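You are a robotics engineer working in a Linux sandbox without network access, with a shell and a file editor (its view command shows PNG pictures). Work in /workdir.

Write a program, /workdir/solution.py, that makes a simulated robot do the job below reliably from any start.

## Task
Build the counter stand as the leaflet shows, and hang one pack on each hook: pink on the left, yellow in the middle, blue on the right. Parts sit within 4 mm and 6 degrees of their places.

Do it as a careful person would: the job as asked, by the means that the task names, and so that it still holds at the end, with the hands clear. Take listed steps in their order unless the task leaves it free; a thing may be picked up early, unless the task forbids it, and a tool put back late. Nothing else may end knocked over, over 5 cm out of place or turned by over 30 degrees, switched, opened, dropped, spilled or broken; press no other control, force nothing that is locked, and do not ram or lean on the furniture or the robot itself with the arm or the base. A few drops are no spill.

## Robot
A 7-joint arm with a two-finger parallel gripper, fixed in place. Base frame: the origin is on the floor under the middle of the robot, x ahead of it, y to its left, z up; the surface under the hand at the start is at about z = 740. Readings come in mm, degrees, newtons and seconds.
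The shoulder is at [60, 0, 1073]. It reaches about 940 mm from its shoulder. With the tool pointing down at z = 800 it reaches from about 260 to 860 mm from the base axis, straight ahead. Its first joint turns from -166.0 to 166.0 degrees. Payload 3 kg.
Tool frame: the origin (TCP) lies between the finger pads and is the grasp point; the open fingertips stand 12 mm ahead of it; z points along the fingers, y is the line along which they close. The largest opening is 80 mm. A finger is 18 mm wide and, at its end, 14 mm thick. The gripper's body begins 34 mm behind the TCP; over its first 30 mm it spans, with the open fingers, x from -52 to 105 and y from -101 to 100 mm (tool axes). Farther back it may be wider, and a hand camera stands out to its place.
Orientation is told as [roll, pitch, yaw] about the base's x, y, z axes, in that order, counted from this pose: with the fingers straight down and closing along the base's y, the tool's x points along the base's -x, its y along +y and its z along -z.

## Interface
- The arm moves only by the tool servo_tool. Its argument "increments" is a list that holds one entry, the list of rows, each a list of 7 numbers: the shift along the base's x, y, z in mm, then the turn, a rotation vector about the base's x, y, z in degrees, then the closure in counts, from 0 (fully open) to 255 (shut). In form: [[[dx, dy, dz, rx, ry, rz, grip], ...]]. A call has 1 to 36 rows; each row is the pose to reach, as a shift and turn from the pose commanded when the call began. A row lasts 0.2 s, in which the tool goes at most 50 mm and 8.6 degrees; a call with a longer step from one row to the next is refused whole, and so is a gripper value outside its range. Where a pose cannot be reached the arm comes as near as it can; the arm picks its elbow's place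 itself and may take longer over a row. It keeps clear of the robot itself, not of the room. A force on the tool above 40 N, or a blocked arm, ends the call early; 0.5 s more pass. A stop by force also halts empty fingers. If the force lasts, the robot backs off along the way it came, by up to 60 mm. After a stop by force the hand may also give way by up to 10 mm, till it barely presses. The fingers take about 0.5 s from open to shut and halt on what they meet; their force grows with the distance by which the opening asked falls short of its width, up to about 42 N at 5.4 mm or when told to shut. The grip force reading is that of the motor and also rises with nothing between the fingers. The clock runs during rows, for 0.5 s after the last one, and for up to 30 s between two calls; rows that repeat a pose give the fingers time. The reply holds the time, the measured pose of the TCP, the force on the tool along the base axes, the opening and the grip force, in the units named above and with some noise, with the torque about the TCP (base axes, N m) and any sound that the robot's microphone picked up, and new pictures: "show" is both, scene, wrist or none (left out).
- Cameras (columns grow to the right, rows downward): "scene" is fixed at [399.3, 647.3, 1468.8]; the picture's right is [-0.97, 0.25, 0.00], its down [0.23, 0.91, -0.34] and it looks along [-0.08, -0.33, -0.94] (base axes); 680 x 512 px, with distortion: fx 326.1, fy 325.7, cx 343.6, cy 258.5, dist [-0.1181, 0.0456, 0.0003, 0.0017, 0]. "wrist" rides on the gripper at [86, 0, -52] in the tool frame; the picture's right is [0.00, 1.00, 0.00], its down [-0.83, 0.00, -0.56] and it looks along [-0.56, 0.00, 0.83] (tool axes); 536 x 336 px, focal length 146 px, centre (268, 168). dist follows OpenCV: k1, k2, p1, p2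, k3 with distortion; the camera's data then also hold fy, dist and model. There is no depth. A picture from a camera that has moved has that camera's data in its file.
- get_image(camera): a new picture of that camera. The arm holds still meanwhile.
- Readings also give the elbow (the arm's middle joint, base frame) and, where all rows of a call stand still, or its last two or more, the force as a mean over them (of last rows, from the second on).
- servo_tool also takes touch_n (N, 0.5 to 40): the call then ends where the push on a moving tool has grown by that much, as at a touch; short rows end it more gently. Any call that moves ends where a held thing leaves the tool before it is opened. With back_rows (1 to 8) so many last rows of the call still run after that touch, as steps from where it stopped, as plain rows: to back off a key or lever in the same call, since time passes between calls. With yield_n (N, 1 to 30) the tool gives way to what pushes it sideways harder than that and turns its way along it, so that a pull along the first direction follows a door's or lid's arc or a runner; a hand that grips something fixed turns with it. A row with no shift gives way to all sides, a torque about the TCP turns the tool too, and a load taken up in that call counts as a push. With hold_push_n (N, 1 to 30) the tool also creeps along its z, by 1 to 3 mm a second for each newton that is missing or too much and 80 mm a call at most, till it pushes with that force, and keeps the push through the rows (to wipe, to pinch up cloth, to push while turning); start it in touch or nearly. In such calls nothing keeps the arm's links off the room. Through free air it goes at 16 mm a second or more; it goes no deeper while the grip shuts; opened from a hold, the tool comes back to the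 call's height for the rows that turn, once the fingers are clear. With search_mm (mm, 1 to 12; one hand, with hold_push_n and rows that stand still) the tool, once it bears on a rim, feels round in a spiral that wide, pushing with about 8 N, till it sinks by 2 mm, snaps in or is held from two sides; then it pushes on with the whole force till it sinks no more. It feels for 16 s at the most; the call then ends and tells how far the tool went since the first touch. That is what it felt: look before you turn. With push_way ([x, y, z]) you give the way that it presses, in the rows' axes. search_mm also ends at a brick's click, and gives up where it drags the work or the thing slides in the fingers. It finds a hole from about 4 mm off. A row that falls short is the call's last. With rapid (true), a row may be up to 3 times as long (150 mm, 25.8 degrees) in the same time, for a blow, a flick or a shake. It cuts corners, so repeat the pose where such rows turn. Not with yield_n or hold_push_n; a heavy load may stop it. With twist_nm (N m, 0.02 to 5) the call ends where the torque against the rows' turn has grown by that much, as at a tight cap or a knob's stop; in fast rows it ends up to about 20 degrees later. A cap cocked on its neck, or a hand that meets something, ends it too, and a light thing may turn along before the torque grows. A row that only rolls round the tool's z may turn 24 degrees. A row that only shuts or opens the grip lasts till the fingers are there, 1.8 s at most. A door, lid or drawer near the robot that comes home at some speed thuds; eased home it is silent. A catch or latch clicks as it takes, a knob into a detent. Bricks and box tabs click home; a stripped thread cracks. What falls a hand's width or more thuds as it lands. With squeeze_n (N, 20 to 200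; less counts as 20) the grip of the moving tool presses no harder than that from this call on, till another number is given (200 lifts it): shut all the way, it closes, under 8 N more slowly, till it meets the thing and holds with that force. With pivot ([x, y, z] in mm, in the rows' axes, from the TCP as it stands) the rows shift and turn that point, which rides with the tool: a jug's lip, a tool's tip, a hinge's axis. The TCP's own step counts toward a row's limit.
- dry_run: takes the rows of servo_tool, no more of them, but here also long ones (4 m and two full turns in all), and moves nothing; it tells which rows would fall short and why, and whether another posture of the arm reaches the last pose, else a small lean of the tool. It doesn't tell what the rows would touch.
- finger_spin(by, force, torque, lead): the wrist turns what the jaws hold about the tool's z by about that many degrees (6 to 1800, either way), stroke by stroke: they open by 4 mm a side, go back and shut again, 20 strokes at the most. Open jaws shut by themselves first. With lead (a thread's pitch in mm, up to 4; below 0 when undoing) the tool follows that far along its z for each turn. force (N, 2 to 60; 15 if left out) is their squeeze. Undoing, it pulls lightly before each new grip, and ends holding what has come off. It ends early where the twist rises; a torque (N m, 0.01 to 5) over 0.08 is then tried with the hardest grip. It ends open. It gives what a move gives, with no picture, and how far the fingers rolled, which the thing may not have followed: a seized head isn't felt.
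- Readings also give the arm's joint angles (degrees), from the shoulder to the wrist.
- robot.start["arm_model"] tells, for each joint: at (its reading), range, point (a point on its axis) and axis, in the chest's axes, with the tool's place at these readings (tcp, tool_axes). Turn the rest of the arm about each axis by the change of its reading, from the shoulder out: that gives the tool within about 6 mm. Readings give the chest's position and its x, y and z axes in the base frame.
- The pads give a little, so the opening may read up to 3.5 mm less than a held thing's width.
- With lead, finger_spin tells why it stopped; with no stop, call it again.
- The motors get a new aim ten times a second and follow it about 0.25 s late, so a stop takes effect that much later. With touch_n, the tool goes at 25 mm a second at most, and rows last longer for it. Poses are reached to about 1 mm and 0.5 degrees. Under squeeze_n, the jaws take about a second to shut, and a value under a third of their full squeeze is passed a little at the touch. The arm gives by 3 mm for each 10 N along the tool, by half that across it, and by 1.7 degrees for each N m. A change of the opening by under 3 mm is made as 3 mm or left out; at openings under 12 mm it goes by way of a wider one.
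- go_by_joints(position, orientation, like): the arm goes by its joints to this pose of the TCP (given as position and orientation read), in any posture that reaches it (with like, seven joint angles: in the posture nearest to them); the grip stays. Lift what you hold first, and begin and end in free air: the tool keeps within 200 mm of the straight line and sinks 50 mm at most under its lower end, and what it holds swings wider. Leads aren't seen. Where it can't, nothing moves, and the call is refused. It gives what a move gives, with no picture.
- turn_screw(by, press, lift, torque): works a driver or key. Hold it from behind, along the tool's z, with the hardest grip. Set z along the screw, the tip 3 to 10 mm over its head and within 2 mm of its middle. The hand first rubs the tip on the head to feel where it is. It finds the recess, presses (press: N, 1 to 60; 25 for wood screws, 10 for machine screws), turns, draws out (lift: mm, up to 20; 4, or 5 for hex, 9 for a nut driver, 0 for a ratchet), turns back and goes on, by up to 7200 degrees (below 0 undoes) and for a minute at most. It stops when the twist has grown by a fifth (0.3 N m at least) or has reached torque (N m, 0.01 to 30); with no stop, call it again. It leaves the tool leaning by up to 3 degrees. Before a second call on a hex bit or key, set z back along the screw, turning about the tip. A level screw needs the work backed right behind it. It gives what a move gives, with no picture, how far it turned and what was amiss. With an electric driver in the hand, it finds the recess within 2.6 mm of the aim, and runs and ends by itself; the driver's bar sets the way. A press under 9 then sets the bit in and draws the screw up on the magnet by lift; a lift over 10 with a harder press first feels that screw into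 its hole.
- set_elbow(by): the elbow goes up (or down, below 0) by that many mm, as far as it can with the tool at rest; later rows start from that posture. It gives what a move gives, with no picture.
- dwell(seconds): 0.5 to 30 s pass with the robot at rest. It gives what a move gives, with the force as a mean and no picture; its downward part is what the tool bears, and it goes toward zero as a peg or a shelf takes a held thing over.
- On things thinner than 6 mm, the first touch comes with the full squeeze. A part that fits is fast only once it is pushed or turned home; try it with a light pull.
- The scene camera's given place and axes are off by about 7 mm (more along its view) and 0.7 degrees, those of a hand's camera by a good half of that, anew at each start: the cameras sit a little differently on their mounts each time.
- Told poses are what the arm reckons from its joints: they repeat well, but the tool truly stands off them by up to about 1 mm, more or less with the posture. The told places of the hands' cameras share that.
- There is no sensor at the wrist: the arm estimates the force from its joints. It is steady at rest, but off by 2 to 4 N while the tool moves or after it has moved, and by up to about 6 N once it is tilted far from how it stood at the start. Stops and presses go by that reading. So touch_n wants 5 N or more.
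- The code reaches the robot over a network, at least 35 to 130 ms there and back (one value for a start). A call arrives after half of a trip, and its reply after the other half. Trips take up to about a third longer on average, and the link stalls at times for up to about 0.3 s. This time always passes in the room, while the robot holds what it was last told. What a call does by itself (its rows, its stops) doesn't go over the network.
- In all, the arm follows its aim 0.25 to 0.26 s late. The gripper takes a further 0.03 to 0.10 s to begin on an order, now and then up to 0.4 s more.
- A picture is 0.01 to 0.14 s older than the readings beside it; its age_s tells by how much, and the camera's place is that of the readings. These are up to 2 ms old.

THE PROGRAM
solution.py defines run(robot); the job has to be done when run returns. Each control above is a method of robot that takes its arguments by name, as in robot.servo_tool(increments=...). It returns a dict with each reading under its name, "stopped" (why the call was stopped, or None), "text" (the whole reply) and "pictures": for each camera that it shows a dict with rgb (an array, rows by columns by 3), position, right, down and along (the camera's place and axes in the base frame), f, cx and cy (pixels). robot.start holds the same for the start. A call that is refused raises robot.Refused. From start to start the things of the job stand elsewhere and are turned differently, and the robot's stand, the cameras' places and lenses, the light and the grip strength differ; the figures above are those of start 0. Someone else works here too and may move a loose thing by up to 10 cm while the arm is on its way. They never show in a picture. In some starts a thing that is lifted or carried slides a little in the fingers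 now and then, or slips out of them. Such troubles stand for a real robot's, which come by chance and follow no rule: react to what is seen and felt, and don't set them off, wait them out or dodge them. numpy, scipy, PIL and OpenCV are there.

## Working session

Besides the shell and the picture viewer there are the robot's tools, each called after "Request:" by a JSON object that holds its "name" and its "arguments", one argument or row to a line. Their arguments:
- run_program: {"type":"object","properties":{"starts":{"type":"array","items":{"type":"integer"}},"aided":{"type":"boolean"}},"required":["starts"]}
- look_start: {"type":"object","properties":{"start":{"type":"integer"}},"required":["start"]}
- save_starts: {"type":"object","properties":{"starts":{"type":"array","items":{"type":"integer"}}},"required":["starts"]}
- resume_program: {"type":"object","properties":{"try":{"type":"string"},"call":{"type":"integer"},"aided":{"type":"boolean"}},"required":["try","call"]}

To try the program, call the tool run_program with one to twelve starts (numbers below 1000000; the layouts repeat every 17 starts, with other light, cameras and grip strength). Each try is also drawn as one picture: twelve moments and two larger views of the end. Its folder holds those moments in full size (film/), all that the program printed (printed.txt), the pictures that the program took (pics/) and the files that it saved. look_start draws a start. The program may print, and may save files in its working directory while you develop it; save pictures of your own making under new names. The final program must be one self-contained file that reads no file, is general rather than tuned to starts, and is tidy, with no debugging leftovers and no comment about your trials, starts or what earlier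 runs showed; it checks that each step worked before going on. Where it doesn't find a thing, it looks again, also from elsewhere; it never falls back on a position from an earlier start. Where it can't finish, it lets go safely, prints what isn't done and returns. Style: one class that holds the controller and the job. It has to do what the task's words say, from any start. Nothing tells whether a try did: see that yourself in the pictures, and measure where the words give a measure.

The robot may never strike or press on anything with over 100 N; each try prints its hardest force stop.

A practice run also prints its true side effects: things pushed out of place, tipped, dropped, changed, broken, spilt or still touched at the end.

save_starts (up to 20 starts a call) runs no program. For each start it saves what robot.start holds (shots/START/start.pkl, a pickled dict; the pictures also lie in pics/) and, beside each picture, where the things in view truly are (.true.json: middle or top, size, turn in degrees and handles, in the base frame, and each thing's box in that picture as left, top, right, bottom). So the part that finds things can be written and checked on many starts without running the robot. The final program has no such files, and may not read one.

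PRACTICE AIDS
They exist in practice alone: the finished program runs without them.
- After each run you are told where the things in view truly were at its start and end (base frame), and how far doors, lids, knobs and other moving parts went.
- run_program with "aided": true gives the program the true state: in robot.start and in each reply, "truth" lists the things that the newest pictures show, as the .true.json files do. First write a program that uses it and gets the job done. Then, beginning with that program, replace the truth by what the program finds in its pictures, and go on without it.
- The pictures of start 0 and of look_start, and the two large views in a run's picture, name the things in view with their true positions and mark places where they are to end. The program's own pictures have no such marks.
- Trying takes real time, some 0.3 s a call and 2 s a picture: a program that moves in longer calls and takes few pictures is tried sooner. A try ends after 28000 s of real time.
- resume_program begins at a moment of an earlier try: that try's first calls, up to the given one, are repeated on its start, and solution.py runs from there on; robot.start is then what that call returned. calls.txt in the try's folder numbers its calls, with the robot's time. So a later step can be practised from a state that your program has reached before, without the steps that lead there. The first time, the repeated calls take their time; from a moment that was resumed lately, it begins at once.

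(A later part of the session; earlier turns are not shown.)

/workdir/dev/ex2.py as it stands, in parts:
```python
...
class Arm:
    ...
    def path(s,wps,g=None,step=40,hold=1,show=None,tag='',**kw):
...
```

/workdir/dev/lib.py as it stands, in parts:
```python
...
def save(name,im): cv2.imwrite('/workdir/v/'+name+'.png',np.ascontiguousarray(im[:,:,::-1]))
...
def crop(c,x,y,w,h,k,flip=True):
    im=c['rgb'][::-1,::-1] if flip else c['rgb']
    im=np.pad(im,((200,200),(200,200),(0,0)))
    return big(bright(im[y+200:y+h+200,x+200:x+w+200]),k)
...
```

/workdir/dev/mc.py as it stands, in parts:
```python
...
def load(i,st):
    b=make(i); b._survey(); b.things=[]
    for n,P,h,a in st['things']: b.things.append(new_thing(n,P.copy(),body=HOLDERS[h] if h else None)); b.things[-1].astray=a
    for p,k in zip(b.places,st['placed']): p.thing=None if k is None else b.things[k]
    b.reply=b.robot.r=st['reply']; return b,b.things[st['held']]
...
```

```bash
cd /workdir; grep -n "def " solution.py | cut -c1-120
```

```text
18:def pose(x=0.0, y=0.0, z=0.0, rx=0.0, ry=0.0, rz=0.0):
26:def shifts(points):
33:def from_twist(twists):
41:def from_lines(starts, ends, sideways):
51:def difference(start, end):
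57:def moved(start, step):
65:def around(goal, steps):
70:def heading(poses):
75:def interpolate(corners, shift, turn, pause=False):
89:def transform(poses, points):
94:def lattice(xs, ys, zs):
98:def ramp(value, low, high):
102:def cramp(gap):
107:def prism(profile, axis, low, high):
116:def box(x0, x1, y0, y1, z0, z1):
120:def wall(outer, inner, low, top, lead, axis, start, end):
127:def faces(corners):
138:def shape(*solids):
169:def block(*bounds):
174:def point_gaps(offsets, halves):
179:def box_gaps(offsets, axes, halves, upright_halves):
191:def hidden(points, eye, body):
203:def overlap(thing, other):
210:def separation(thing, poses, others):
222:def top_over(thing, spot):
229:def middle_of(thing):
233:def grounded(thing):
238:def turned(thing, turns):
243:def levelled(thing):
274:def base_shape():
285:def upright_shape():
294:def bar_shape():
305:def hook_shape():
313:def pack_shape(colour):
318:def header_shape():
323:def card_marks(colour, half_length, rows, top):
330:def pack_kind(colour):
390:def new_thing(name, place, views=(), body=None):
427:def fingertips(tools, widths):
432:def hand_solids(openings):
442:def usual_grasps(width, headings, spots, pitches):
449:def blister_grasps():
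456:def other_grasps(body, cores, pitches):
479:def slot_tries(slack, last_slack):
485:def handling(name, spare, usual, entry, tries, cores, rolls=(0,), rests=(), perches=(), pitches=5, special=()):
500:def spun(poses, yaws=range(0, 360, 30)):
504:def flat(height, middle):
563:def grasps_for(thing):
576:def opening_for(thing, width, roll=0):
608:def on_map(values, points):
614:def stations(*rows):
638:    def __init__(self, robot):
662:    def _view(self, reply, camera="wrist"):
680:    def _aim(self, view):
691:    def _project(view, points):
709:    def _paint(self, mask, view, corners, value=1):
714:    def _shade(self, points, views):
722:    def _colours(self, view):
745:    def _others(self, thing=None):
749:    def _depths(self, view, things):
763:    def _layers(self, views, others):
778:    def _share(self, colour, points, views, layers):
792:    def _support(self, kind, poses, views, layers):
801:    def _climb(self, kind, start, pivot, spread, views, layers):
812:    def _contrast(self, thing, views, layers):
830:    def _standing_seeds(self, kind, views, layers, area):
841:    def _cloud(self, colour, reach, views, layers):
860:    def _fallen_seeds(self, kind, views, layers):
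874:    def _hover(self, thing):
881:    def _weigh(self, name, start, spread, views, layers):
891:    def _refine(self, name, seeds, count, spread, views, layers):
912:    def _best_apart(guesses):
920:    def _find_standing(self, name, views, area, count=1):
927:    def _find_fallen(self, name, views, guess, likely):
954:    def _tell_top_by_edges(self, thing, views):
961:    def _tell_top_by_blanks(self, thing, views, layers):
976:    def _outline(self, thing, view):
990:    def _edges(view, pixels, normals, reach):
1006:    def _match(self, thing, views):
1019:    def _agreement(self, thing, view, way):
1030:    def _fit(self, thing, views, pivot, spread, reaches=(3, 2, 1.5, 1.5), calibrate=False):
1071:    def _chain(self, joints):
1084:    def _follow(self, paths, joints, free=np.ones(7)):
1103:    def _posture(self, tools):
1118:    def _clearance(self, paths, joints, openings, floor, without=None, load=None):
1152:    def _turns(self, goal):
1159:    def _routes(turns):
1177:    def _corners(knots, turns):
1186:    def _route_gaps(self, paths):
1190:    def _plan(self, goal):
1213:    def _way_out(self):
1227:    def _tool_in_robot(reply):
1231:    def tool(self):
1234:    def _servo(self, poses, **options):
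1247:    def _run(self, corners, stride, **options):
1260:    def _feel(self, goal, stride=5):
1264:    def _set_opening(self, opening, **options):
1268:    def _raise_elbow(self):
1273:    def _go(self, corners, **options):
1281:    def _withdraw(self, goal):
1289:    def _untwist(self):
1299:    def _travel(self, goal):
1315:    def _photo(self, camera="wrist"):
1318:    def _roomy(self, goals):
1323:    def _look_from(self, goals):
1327:    def _overview(self):
1330:    def _look_at(self, point, distance, count):
1349:    def _rebase(self, base, views):
1356:    def _find_base(self):
1384:    def _survey(self):
1404:    def _map_table(self, bare):
1411:    def _list_missing(self):
1418:    def _open(self):
1422:    def _filled(self):
1426:    def _doubt(self, thing):
1433:    def _measure(self, thing, views, spread, pivot=None, earlier=()):
1443:    def _sightings(self, thing):
1465:    def _locate(self, thing):
1477:    def _take_stock(self):
1495:    def _loose(self, name=None):
1500:    def _efforts(self, thing, at, entry, grasps, roll=0):
1518:    def _can_shift(self, thing, start, shift):
1523:    def _takes(self, thing, grasps, wrists=0):
1545:    def _direct_move(self, thing, goal, usual=False):
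1555:    def _stops(self, thing, rests, avoid=None):
1573:    def _stopover_move(self, thing, goal=None, avoid=None):
1594:    def _clearing_move(self, thing, goal):
1610:    def _drag_costs(self, thing, tools, shift):
1618:    def _touches(self, spots, count, without=None):
1627:    def _drag_starts(self, thing):
1644:    def _drag_move(self, thing):
1670:    def _easy_move(self, thing, goal):
1689:    def _choose(self, place):
1706:    def _bring(self, goal):
1710:    def _grasp(self, move):
1737:    def _take(self, move):
1748:    def _drag(self, move):
1764:    def _abandon(self, thing, reason):
1769:    def _release(self):
1775:    def _between_pads(self, thing, poses, edge):
1780:    def _fit_slide(self, thing, view):
1793:    def _gauge(self, view):
1811:    def _set_down(self, stop):
1823:    def _unload(self):
1840:    def _borne(self, push):
1844:    def _enter(self, path, height):
1858:    def _put(self, place):
1876:    def _leave(self, place):
1883:    def _straighten(self, place):
1903:    def _places():
1905:        def place(name, spot, *supports):
1923:    def _goal(place):
1932:    def _sits(self, thing, place, limits=None):
1942:    def _check(self, place, views, spread, pivot=None):
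1948:    def _review(self, posts):
1961:    def _free_hemmed_bar(self):
1974:    def _advance(self):
1994:    def _inspect(self):
2001:    def _attempt(self, step):
2010:    def _persist(self, step, count):
2014:    def build(self):
2028:def run(robot):
```

```bash
cd /workdir; sed -n '1775,2030p' solution.py; python3 - <<'E'
import glob,json,os
fs=sorted(glob.glob('runs/037_start1018/pics/*.json'))
print(open(fs[4]).read()[:600])
E
```

```text
    def _between_pads(self, thing, poses, edge):
        """Whether a part, at each of these poses, lies between the pads behind an edge across the tool's z."""
        pads = Record(pose=self.tool, shape=block(-11, 11, -self.held_width / 2, self.held_width / 2, -8, edge))
        return separation(thing, poses, [pads]) < 0

    def _fit_slide(self, thing, view):
        """Fits the held part to a view; it may have slid down as far as the pads still touch it."""
        tool = self.tool
        self._fit(thing, [view], tool, (0.01, 0.5, 0.01, 0.5, 0.01, 0.5), (3, 2, 1.5))
        way = tool[:3, :3] @ (-tool[2, 0], 0, 0.1 - tool[2, 2])
        way /= norm(way)
        starts, merits = shifts(np.outer(SLIDES, way)) @ thing.pose, []
        touched = self._between_pads(thing, starts, 14)
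        for thing.pose in starts:
            merits.append(self._agreement(thing, view, way))
        thing.pose = starts[np.argmax(merits * np.where(SLIDES < 2, 1, 0.9 * touched))]
        self._fit(thing, [view], tool, (1.5, 0.3, 0.7, 0.3, 1.5, 0.3))

    def _gauge(self, view):
        """Measures how the part sits in the fingers; if it does not show as expected, it may have swung.

        It can swing towards a finger only while the very ends of the pads hold it.
        """
        thing, tool, best = self.held, self.tool, -1
        self.hand = Record(pose=tool, shape=shape(*[("clear", s) for s in hand_solids(self.held_width + 0.2)[:7]]))
        for thing.pose, sideways in zip(tool @ SWINGS @ self.grip, SWINGS[:, 2, 1]):
            self._fit_slide(thing, view)
            if sideways and self._between_pads(thing, thing.pose[None], 6)[0]:
                continue
            match = self._match(thing, [view]) + 0.15 * (best < 0)
            if match > best:
                best, self.grip = match, inv(tool) @ thing.pose
            if best > 0.75:
                break
        thing.pose = tool @ self.grip

    def _set_down(self, stop):
        """Lowers the held part till it touches, and lets go of it."""
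        thing = self.held
        self._bring(around(stop, SET_DOWN)[0] @ inv(self.grip))
        self._gauge(self._photo())
        above, near, below = around(stop, SET_DOWN) @ inv(self.grip)
        if self._feel(above) and self._feel(near):
            self._feel(below, 1)
        thing.origin = stop
        self._release()
        self._doubt(thing)

    def _unload(self):
        """Sets the held part down: in one of its rests, or as it is held, or at last on whatever is under it."""
        thing = self.held
        grasp = np.rec.array([(inv(self.grip), self.held_width, 0, True, 0)], GRASP)
        for rests in (HANDLING[thing.name].rests, [grounded(thing)]):
            if not self.held:
                return
            stops = [(cost + self._efforts(thing, stop, SET_DOWN[:-1], grasp)[0][0], stop)
                     for stop, cost in self._stops(thing, rests)]
            cost, stop = min(stops, key=lambda entry: entry[0], default=(np.inf, None))
            if cost < np.inf:
                self._attempt(partial(self._set_down, stop))
        if self.held:
            self._feel(pose(z=-self.tool[2, 3]) @ self.tool, 3)
            self._release()
            self._doubt(thing)

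    def _borne(self, push):
        """Whether something bears the held part: it pushes back, or it stops the part on a way further down."""
        return self.reply["stopped"] or push > BEARING or not self._feel(pose(z=-30) @ self.tool, 2)

    def _enter(self, path, height):
        """Feels along the way into a place; tells whether the part came to rest below a height, or else backs out."""
        forces = []
        for done, step in enumerate(path):
            arrived, last = self._feel(step), done == len(path) - 1
            forces.append(self.reply["ft_force"])
            push = np.subtract(forces[-1], forces[0])
            if norm(push[:2]) > JAMMING or not (arrived or last):
                break
            if last and self.held.pose[2, 3] < height and (self.held.name in NOTCHES or self._borne(push[2])):
                return True
        self._run(path[:max(done, 1)][::-1], 8)
        return False

    def _put(self, place):
        """Brings the held part into its place, with small shifts where it does not go in at once."""
        thing, way = self.held, HANDLING[place.name]
        self._bring(around(self._goal(place), way.entry)[0] @ inv(self.grip))
        for *nudge, slack in way.tries:
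            view = self._photo()
            self._gauge(view)
            if len(place.supports) == 1:
                support = place.supports[0].thing
                if not self._measure(support, [view], (1, 1, 0.5, 0.3, 1, 0.5), earlier=support.views[-1:]):
                    raise RuntimeError(f"the {support.name} is no longer in its place")
            goal = self._goal(place)
            if self._enter(pose(*nudge) @ around(goal, way.entry) @ inv(self.grip), goal[2, 3] + slack):
                break
        else:
            raise RuntimeError(f"the {thing.name} did not go into its place")
        self._leave(place)

    def _leave(self, place):
        """Lets go of the held part in a place, and checks how it sits."""
        thing = self.held
        self._release()
        thing.pose, thing.astray, place.thing, self.dragged = self._goal(place), False, thing, []
        self._check(place, [self._photo()], (2, 2, 1, 0.5, 2, 1))

    def _straighten(self, place):
        """Pinches a pack that hangs askew, with the hand square and clear of the bar, and hangs it anew."""
        thing, goal, way = place.thing, self._goal(place), HANDLING[place.name]
        steps, grasps = way.entry[-2:], way.usual.copy()
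        offsets = ((thing.pose - goal) @ grasps.pose)[:, :3, 3]
        grasps.pose = inv(thing.pose) @ shifts(np.minimum(offsets, (2, np.inf, np.inf))) @ goal @ grasps.pose
        costs = self._efforts(thing, thing.pose, steps[:1], grasps)[0] + grasps.cost
        costs += self._efforts(thing, goal, steps[:1], way.usual)[0]
        place.touch_ups += 1
        if costs.min() < np.inf:
            place.thing = None
            self._grasp(Record(thing=thing, grasp=grasps[costs.argmin()], roll=0, flip=0))
            self.snags, self.grip = [], inv(way.usual[costs.argmin()].pose)
            for step in around(goal, steps):
                self._feel(step @ inv(self.grip), 2)
            self._leave(place)

    # ------------------------------------------------------------------ the job

    @staticmethod
    def _places():
        """The leaflet's steps in their order; a place's spot is given in the frame of what bears it."""
        def place(name, spot, *supports):
            places.append(Record(name=name, spot=np.array([spot], float), supports=supports, thing=None, tries=0,
                                 touch_ups=0))
            return places[-1]

        places = []
        posts = [place("upright", (0, side * POST_Y, SOCKET_FLOOR)) for side in SIDES]
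        place("strip", (CHANNEL_X, 0, CHANNEL_FLOOR))
        for floor in CRADLE_FLOORS:
            bar = place("bar", (CRADLE_X, 0, floor), *posts)
            hooks = {colour: place("hook", (0, NOTCHES[colour], NOTCH_FLOOR), bar)
                     for colour in ("blue", "pink", "yellow")}
            for colour, hook in hooks.items():
                place(colour, (PACK_X, 0, ARM_TOP), hook)
        place("header", (0, 0, SLOT_FLOOR - HEADER_TAB), *posts)
        return places

    @staticmethod
    def _goal(place):
        """The pose in which a part belongs, by the measured poses of what bears it."""
        bearers = [support.thing.pose for support in place.supports] or [np.eye(4)]
        points = transform(np.array(bearers), place.spot)[:, 0]
        if len(bearers) == 2:
            dx, dy, _ = points[0] - points[1]
            return pose(*points.mean(0), rz=np.degrees(np.arctan2(-dx, dy)))
        return pose(*points[0]) @ pose(z=-HOLE[1] if place.name in NOTCHES else 0)

    def _sits(self, thing, place, limits=None):
        """Whether a part is in a place; a pack is judged by its hole, and no other part can truly sit too low."""
        if thing.kind.two_faced and thing.pose[0, 0] < 0:
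            thing.pose = thing.pose @ pose(rz=180)
        hangs = place.name in NOTCHES
        anchor = pose(z=HOLE[1]) if hangs else shifts(thing.shape.middle)
        off = difference(self._goal(place) @ anchor, thing.pose @ anchor)
        off[2] /= 1 if hangs or off[2] > 0 else 2
        return (np.abs(off) < (limits or (HANGING if hangs else SEATED))).all()

    def _check(self, place, views, spread, pivot=None):
        """Measures the part in a place, and doubts it unless it sits there."""
        thing = place.thing
        if self._measure(thing, views, spread, pivot) and not self._sits(thing, place):
            self._doubt(thing)

    def _review(self, posts):
        """Measures the uprights and the last row of packs, and gives those packs that hang askew."""
        views = self._look_from(POST_VIEWS) or self._look_from(FRONT_VIEWS)
        packs = [place for place in self._filled() if place.name in NOTCHES][-3:]
        for post in posts:
            post.thing.pose = self._goal(post)
            self._check(post, views, (0.4, 0.4, 0.5, 0.5, 0.5, 0.7), post.thing.pose @ pose(z=15))
        for pack in packs:
            self._check(pack, views, PACK_SPREAD)
        if not all(place.thing for place in (*posts, *packs)):
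            raise RuntimeError("an upright or a pack is not in its place")
        return [pack for pack in packs if pack.touch_ups < 2 and not self._sits(pack.thing, pack, SQUARE)]

    def _free_hemmed_bar(self):
        """Sets a bar aside if the uprights would later stand in the way of taking it."""
        self._take_stock()
        bars, grasps = self._loose("bar"), HANDLING["bar"].usual
        costs, things = [], self.things
        for self.things in (things + [new_thing("upright", self._goal(post)) for post in self.places[:2]], things):
            costs.append([min((move.cost for move in self._takes(bar, grasps)), default=50) for bar in bars])
        for bar, after, before in zip(bars, *costs):
            if (after > before + 2 or bar.pose[0, 3] > 0) and (move := self._stopover_move(bar)):
                self._take(move)
                self._set_down(move.stop)
                self._take_stock()

    def _advance(self):
        """Makes one move for the first place that is open; with none left, inspects the whole stand."""
        self._take_stock()
        place = next((place for place in self._open() if place.tries < TRIES), None)
        if place is None:
            return self._inspect()
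        place.tries += 1
        if not self._loose(place.name):
            place.tries += 3
            return self._list_missing()
        if len(place.supports) == 2 and (askew := self._review(place.supports)):
            return self._straighten(askew[0])
        move = self._choose(place)
        if move.shift is not None:
            return self._drag(move)
        self._take(move)
        if move.frees:
            self._doubt(move.frees)
        return self._put(place) if move.stop is None else self._set_down(move.stop)

    def _inspect(self):
        """Measures every part of the stand once more."""
        views = self._look_from(FRONT_VIEWS) or self._overview()
        for place in self._filled():
            self._check(place, views, PACK_SPREAD if place.name in NOTCHES else (1, 2, 1, 0.5, 1, 0.5))
        self.inspected = all(thing.sure for thing in self.things)

    def _attempt(self, step):
        """Runs a step, and tells whether it went through."""
        try:
            step()
        except (RuntimeError, ValueError, IndexError, self.robot.Refused) as mishap:
            self.mishap = str(mishap)
            return False
        return True

    def _persist(self, step, count):
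        """Tries a step up to so many times, and tells whether it went through."""
        return any(self._attempt(step) for _ in range(count))

    def build(self):
        if self._persist(self._survey, 5):
            self._persist(self._free_hemmed_bar, 3)
            for _ in range(MOVES):
                if self._attempt(self._advance) and self.inspected or self.reply["clock"] > PATIENCE:
                    break
            if self.held:
                self._attempt(self._unload)
            if not self.inspected:
                self._attempt(partial(self._bring, HOME))
        left = [place.name + " pack" * (place.name in NOTCHES) for place in self.places if not place.thing]
        print(f"Not done: {', '.join(left)}." if left else "The stand is built and the packs hang on their hooks.")


def run(robot):
    StandBuilder(robot).build()
{"position": [153.3, 487.5, 1136.2], "right": [-0.7106, 0.7036, -0.0003], "down": [0.5816, 0.5875, 0.5626], "along": [0.396, 0.3997, -0.8267], "f": 146.5, "cx": 268.0, "cy": 168.0, "age_s": 0.135}
```

```bash
cd /workdir; python3 - <<'E'
import glob,json,os
from PIL import Image, ImageDraw
d='runs/037_start1018/'
calls=[l.split() for l in open(d+'calls.txt')]
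gi=[(int(c[0]),float(c[1])) for c in calls if c[3]=='get_image']
ps=sorted(glob.glob(d+'pics/*.png'))[2:]
print(len(gi),len(ps))
sel=[(g,p) for g,p in zip(gi,ps) if 495<g[1]<850]
print(len(sel))
sel=sel[:12]+sel[12:][::2]
sel=sel[:20]
W,H=400,251
im=Image.new('RGB',(W*4,H*5))
for i,(g,p) in enumerate(sel):
    t=Image.open(p).convert('RGB').resize((W,H)); ImageDraw.Draw(t).text((3,3),f'{g[0]} {g[1]} {os.path.basename(p)}',fill=(255,255,0)); im.paste(t,((i%4)*W,(i//4)*H))
im.save('/tmp/m1018.png')
E
```

```text
493 493
34
```

View /tmp/m1018.png

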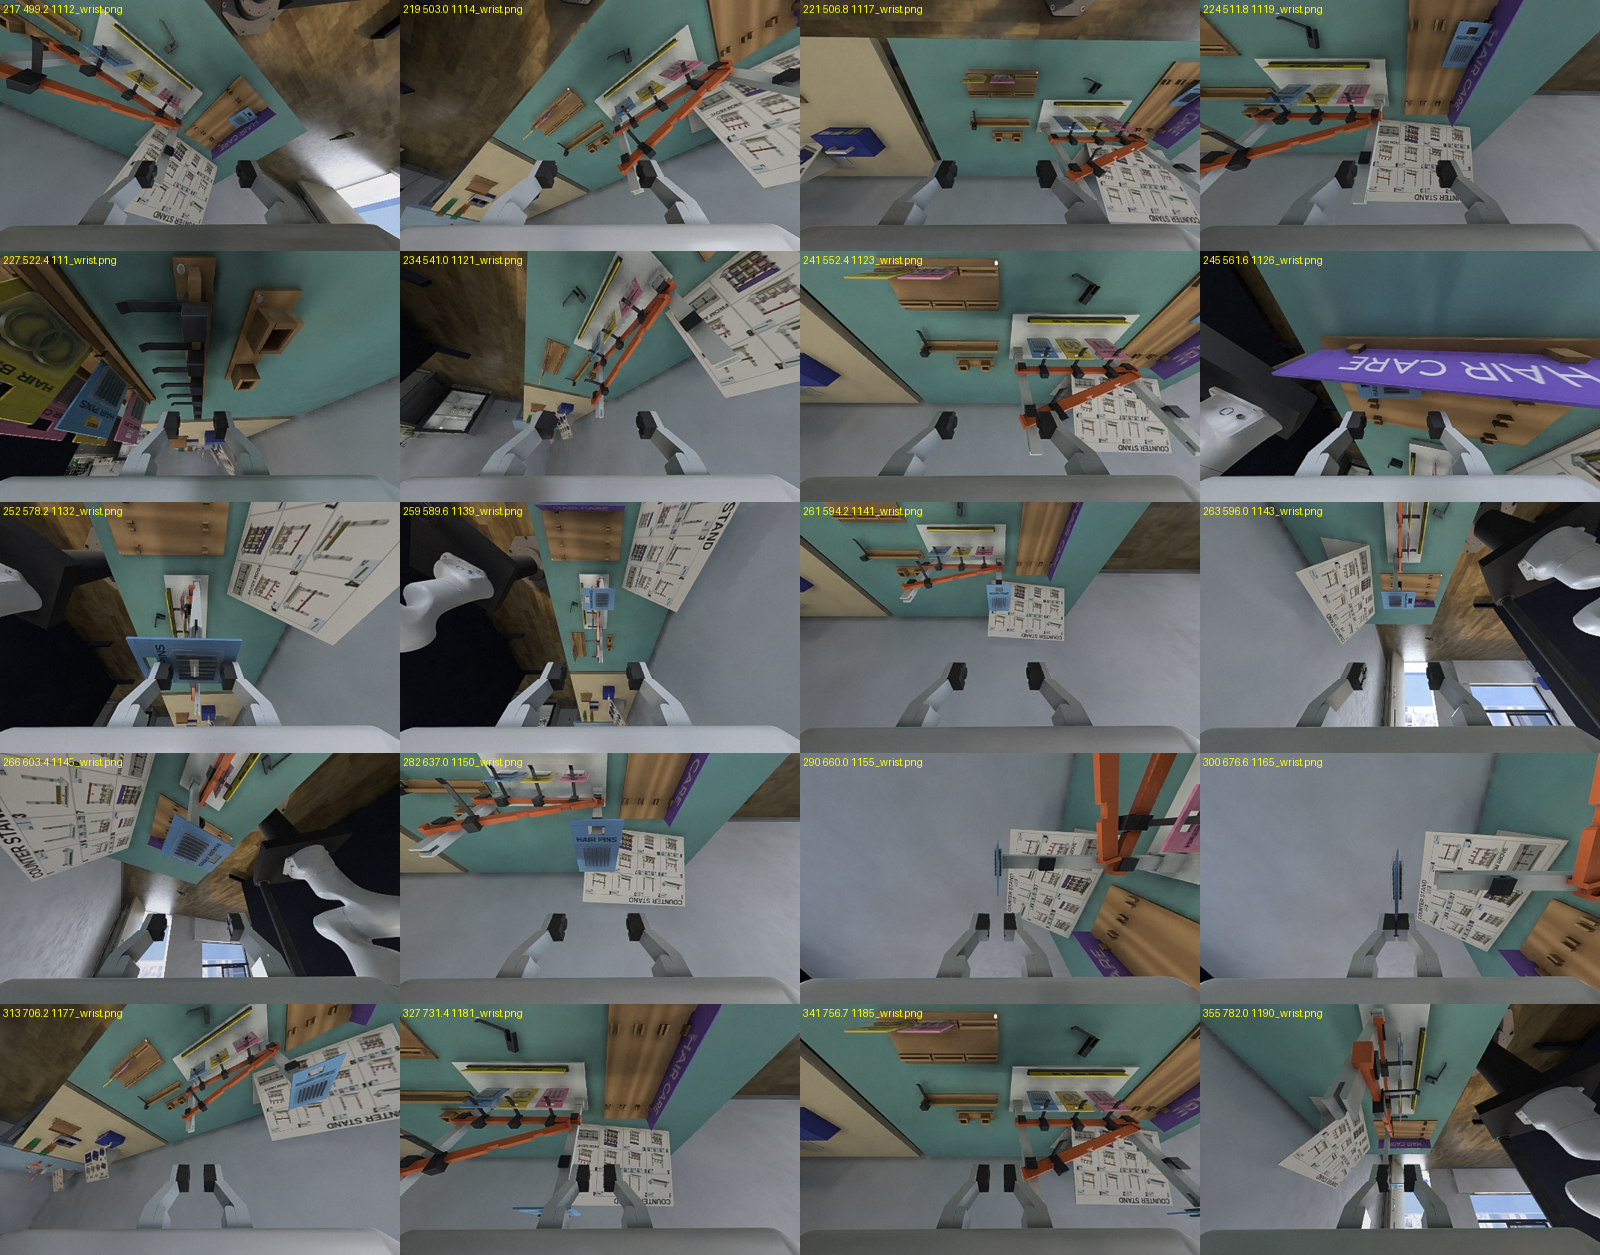

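```bash
cd /workdir; python3 - <<'E'
import glob,json,os
from PIL import Image, ImageDraw
d='runs/037_start1018/'
calls=[l.split() for l in open(d+'calls.txt')]
gi=[(int(c[0]),float(c[1])) for c in calls if c[3]=='get_image']
ps=sorted(glob.glob(d+'pics/*.png'),key=lambda p:int(os.path.basename(p).split('_')[0]))[2:]
sel=[(g,p) for g,p in zip(gi,ps) if 535<g[1]<740]
print(len(sel))
sel=sel[:16]
W,H=480,301
im=Image.new('RGB',(W*4,H*4))
for i,(g,p) in enumerate(sel):
    t=Image.open(p).convert('RGB').resize((W,H)); ImageDraw.Draw(t).text((3,3),f'{g[0]} {g[1]} {os.path.basename(p)}',fill=(255,255,0)); im.paste(t,((i%4)*W,(i//4)*H))
im.save('/tmp/m1018.png')
E
```

```text
18
```

View /tmp/m1018.png

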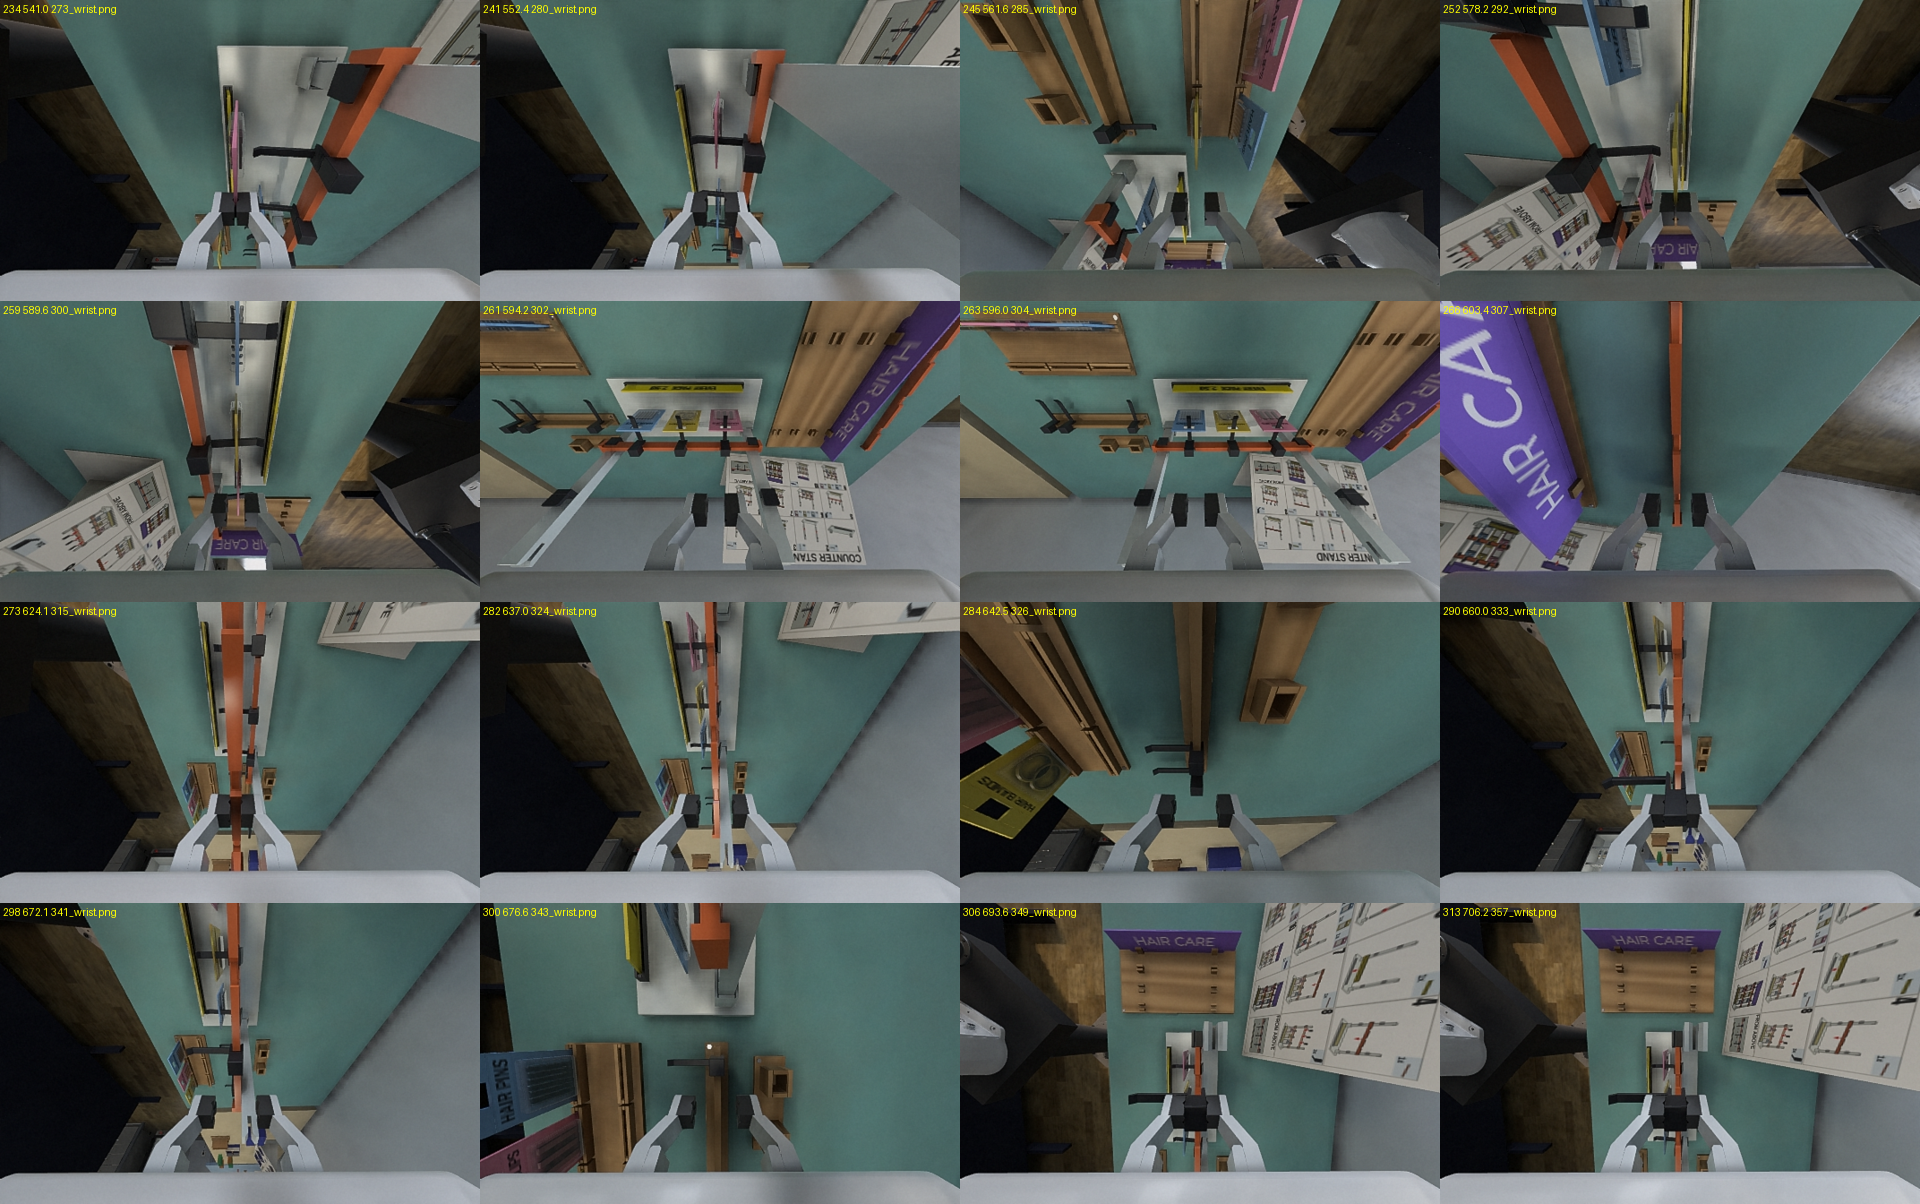

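```bash
cd /workdir; python3 - <<'E'
from PIL import Image, ImageDraw
import json
d='runs/037_start1018/pics/'
import glob
names=['307','315','324','333','341','349']
im=Image.new('RGB',(3*640,2*672))
for i,n in enumerate(names):
    t=Image.open(d+n+'_wrist.png').convert('RGB').crop((108,0,428,336)).resize((640,672),Image.LANCZOS)
    j=json.load(open(d+n+'_wrist.json')); print(n,j['position'],j['along'],j['right'])
    ImageDraw.Draw(t).text((3,3),n,fill=(255,255,0)); im.paste(t,((i%3)*640,(i//3)*672))
im.save('/tmp/m1018.png')
E
sed -n '476,560p' solution.py; grep -n "SEATED\|^JAMMING\|^BEARING\|CRADLE" solution.py | head -20
```

```text
307 [157.9, 634.1, 867.4] [0.3067, 0.4772, -0.8235] [-0.8387, 0.5445, 0.0032]
315 [518.9, 401.5, 1072.1] [0.396, -0.3963, -0.8284] [0.7046, 0.7096, -0.0026]
324 [539.4, 420.1, 1089.8] [0.4021, -0.4036, -0.8219] [0.7197, 0.6941, 0.0112]
333 [577.8, 375.4, 1082.8] [0.4543, -0.4584, -0.7639] [0.7089, 0.7053, -0.0017]
341 [575.1, 379.6, 1081.7] [0.4569, -0.4508, -0.7668] [0.7148, 0.6992, 0.0148]
349 [488.1, 465.1, 1128.7] [0.051, -0.051, -0.9974] [0.7033, 0.7109, -0.0005]
    return grasps


def slot_tries(slack, last_slack):
    """Shifts with which a part is tried in a slot, each with how far short of its place it may seem to stop."""
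    nudges = [(0, 0), (0, 0), (1.5, 0), (-1.5, 0), (0, 2), (0, -2), (0, 6), (0, -6)]
    return [(x, y, 0, slack) for x, y in nudges] + [(0, 0, 0, last_slack)]


def handling(name, spare, usual, entry, tries, cores, rolls=(0,), rests=(), perches=(), pitches=5, special=()):
    """How a kind of part is taken and put.

    The fingers open by a spare width to take it, and a roll tips the hand away from a neighbour.  The
    entry is the way into its place, as poses in the frame of that place.  To be taken anew, it is
    set down on the table in one of its rests, or on top of an upright in one of its perches.  To be
    dragged, it is pressed at one of its spots.
    """
    grasps = np.rec.array([*usual, *special, *other_grasps(KINDS[name].shape, cores, PITCHES[:pitches])], GRASP)
    spots = [core.mean(0) + offset * np.eye(3)[np.ptp(core, axis=0).argmax()]
             for core in cores for offset in OFFSETS if abs(offset) < np.ptp(core, axis=0).max() / 2 - 6]
    return Record(spare=spare, usual=grasps[:len(usual)], grasps=grasps, entry=entry, tries=tries, rolls=rolls,
                  rests=rests, perches=perches, spots=spots)


def spun(poses, yaws=range(0, 360, 30)):
    return [pose(rz=yaw) @ each for yaw in yaws for each in poses]


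def flat(height, middle):
    """The poses of a part that lies on either face, with its middle over the origin."""
    return [pose(z=height, ry=90 * s) @ pose(z=-middle) for s in SIDES]


ACROSS = (90, -90)
LEANS = (0, -12, 12, -24, 24, -6, 6, -16, 16, -19, 20, 30, 36)
ROLLS = (0, -6, 6, -11, 11, -17, 17)
OFFSETS = (0, -25, 25, -45, 45, -60, 60, -110, 110)
PITCHES = (0, -22, 22, -45, 45, -11, 11, -33, 33)
HOOK_LYING = [pose(z=7.4, ry=90) @ pose(z=-3), *(pose(z=8.7, rx=90 * s, rz=90) @ pose(x=5, z=-3) for s in SIDES)]
POST_LYING = [flat(8, 142)[0], *(pose(z=10, rx=90 * s) @ pose(z=-142) for s in SIDES)]
HANDLING = {
    "upright": handling(
        "upright", 24, usual_grasps(20, (0,), [(0, 264)], (-25, -15, -35, 0)), [pose(z=58), pose(z=-4.5)],
        slot_tries(5, 12), [box(-8, 8, -10, 10, 0, POST_LENGTH)],
        rests=POST_LYING, perches=spun(POST_LYING)),
    "strip": handling(
        "strip", 11, usual_grasps(3, ACROSS, [(30, 31), (30, 35), (30, 39)], LEANS[:3]), [pose(z=40), pose(z=-3)],
        slot_tries(5, 16), [box(-1.5, 1.5, -120, 120, 0, 35)], ROLLS, [pose()], spun(flat(1.5, 17.5))),
    "bar": handling(
        "bar", 16, usual_grasps(8, ACROSS, [(0, 15), *itertools.product((22, -22, 55, -55), (18, 24.5))], LEANS[:5]),
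        [pose(-25, 3, 29), pose(-4, 3, 23, rz=-1.5), pose(-4, -1.5, 23, rz=-1.5), pose(0.3, -1.5, 23), pose(0.3, 0, 19),
         pose(z=-4)], slot_tries(3, 7),
        [box(-4, 4, near * s, far * s, 0, BAR_HEIGHT) for s in SIDES for near, far in ((9.5, 75.5), (95, 130))],
        ROLLS, [pose()], spun(flat(4, 10))),
    "hook": handling(
        "hook", 16, usual_grasps(15.1, ACROSS, [(0, 14)], LEANS),
        [pose(-2, 0, 42), pose(-2, 0, 13), pose(0.3, 0, 13), pose(z=-3)], slot_tries(3.5, 4.5),
        [*(box(-7.7, 7.4, -8.7, 8.7, low, 18.8) for low in (0, -17.5)), box(-48, -32, -4.1, 4.1, -17.1, ARM_TOP)],
        rests=[pose(z=17.5), *HOOK_LYING], perches=spun(HOOK_LYING, (-30, 0, 30, 150, 180, 210)), pitches=9,
        special=usual_grasps(15.1, ACROSS, [(5, 14), (-5, 14)], LEANS[:5])),
    "header": handling(
        "header", 17, usual_grasps(3, ACROSS, [(0, 56), (30, 56)], LEANS[:5]),
        [pose(z=50, ry=2.5), pose(z=-4, ry=2.5)], slot_tries(13, 17), [box(-1.5, 1.5, -124, 124, 0, 68)],
        rests=[pose()], perches=spun(flat(1.5, 35))),
    **dict.fromkeys(NOTCHES, handling(
        "pink", 11, usual_grasps(2.2, ACROSS, [(-21, 92.5)], LEANS[:7]),
        [pose(x=-42, z=32), pose(x=-40, z=6), pose(z=6), pose(z=0.7)],
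        [(0, y, z, 15) for y, z in ((0, 0), (0, 5), (0, 10), (0, -4.5), (5, 2), (-5, 2))],
        [box(-1.1, 1.1, -32, 32, 0, 91)], perches=spun(flat(7, 37)), special=blister_grasps())),
}
SET_DOWN = [pose(z=40), pose(z=7), pose(z=-5)]
BACK = pose(z=-52)
LEVEL = 0.15
LIFT = pose(z=52)
SLIDES = np.arange(-1.0, 36)
SWINGS = np.array([*(pose(rx=roll) for roll in (0, -2.5, 2.5, -5, 5, -8, 8)),
                   *(pose(ry=pitch) for pitch in (-6, 6, -14, 14))])

# Poses of the tool whose shut fingertips touch the origin; ways in which a part may be dragged, and how far.
PRESSES = np.array([pose(ry=pitch, rz=yaw) @ DOWN @ pose(x=9 * np.sign(pitch), z=-12)
                    for yaw in range(0, 360, 30) for pitch in (0, 15, -15, 30, 45, 60)])
DRAG_WAYS = np.array([pose(rz=yaw)[:3, 0] for yaw in range(0, 360, 15)])
DRAG_LENGTHS = (20, 45, 80, 130)
STRAINED = 17.0
HOPELESS = 45.0
258:CRADLE_FLOORS = (91.5, 213.5)
259:CRADLE_X = -12.3
288:    for z in CRADLE_FLOORS:
586:SEATED = (5, 4.5, 3.5, 6, 11, 6)
591:JAMMING = 10.0
592:BEARING = 3.0
1346:        among_packs = CHANNEL_X < point[0] < CRADLE_X and abs(point[1]) < POST_Y and 50 < point[2] < SLOT_FLOOR
1504:        able = (tools[:, 2, 2] < LEVEL) & (grasps.sink * roll == 0) & (grasps.firm | (at[2, 3] < CRADLE_FLOORS[0]))
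1675:        fallen = thing.astray and thing.pose[2, 3] < CRADLE_FLOORS[0]
1913:        for floor in CRADLE_FLOORS:
1914:            bar = place("bar", (CRADLE_X, 0, floor), *posts)
1940:        return (np.abs(off) < (limits or (HANGING if hangs else SEATED))).all()
```

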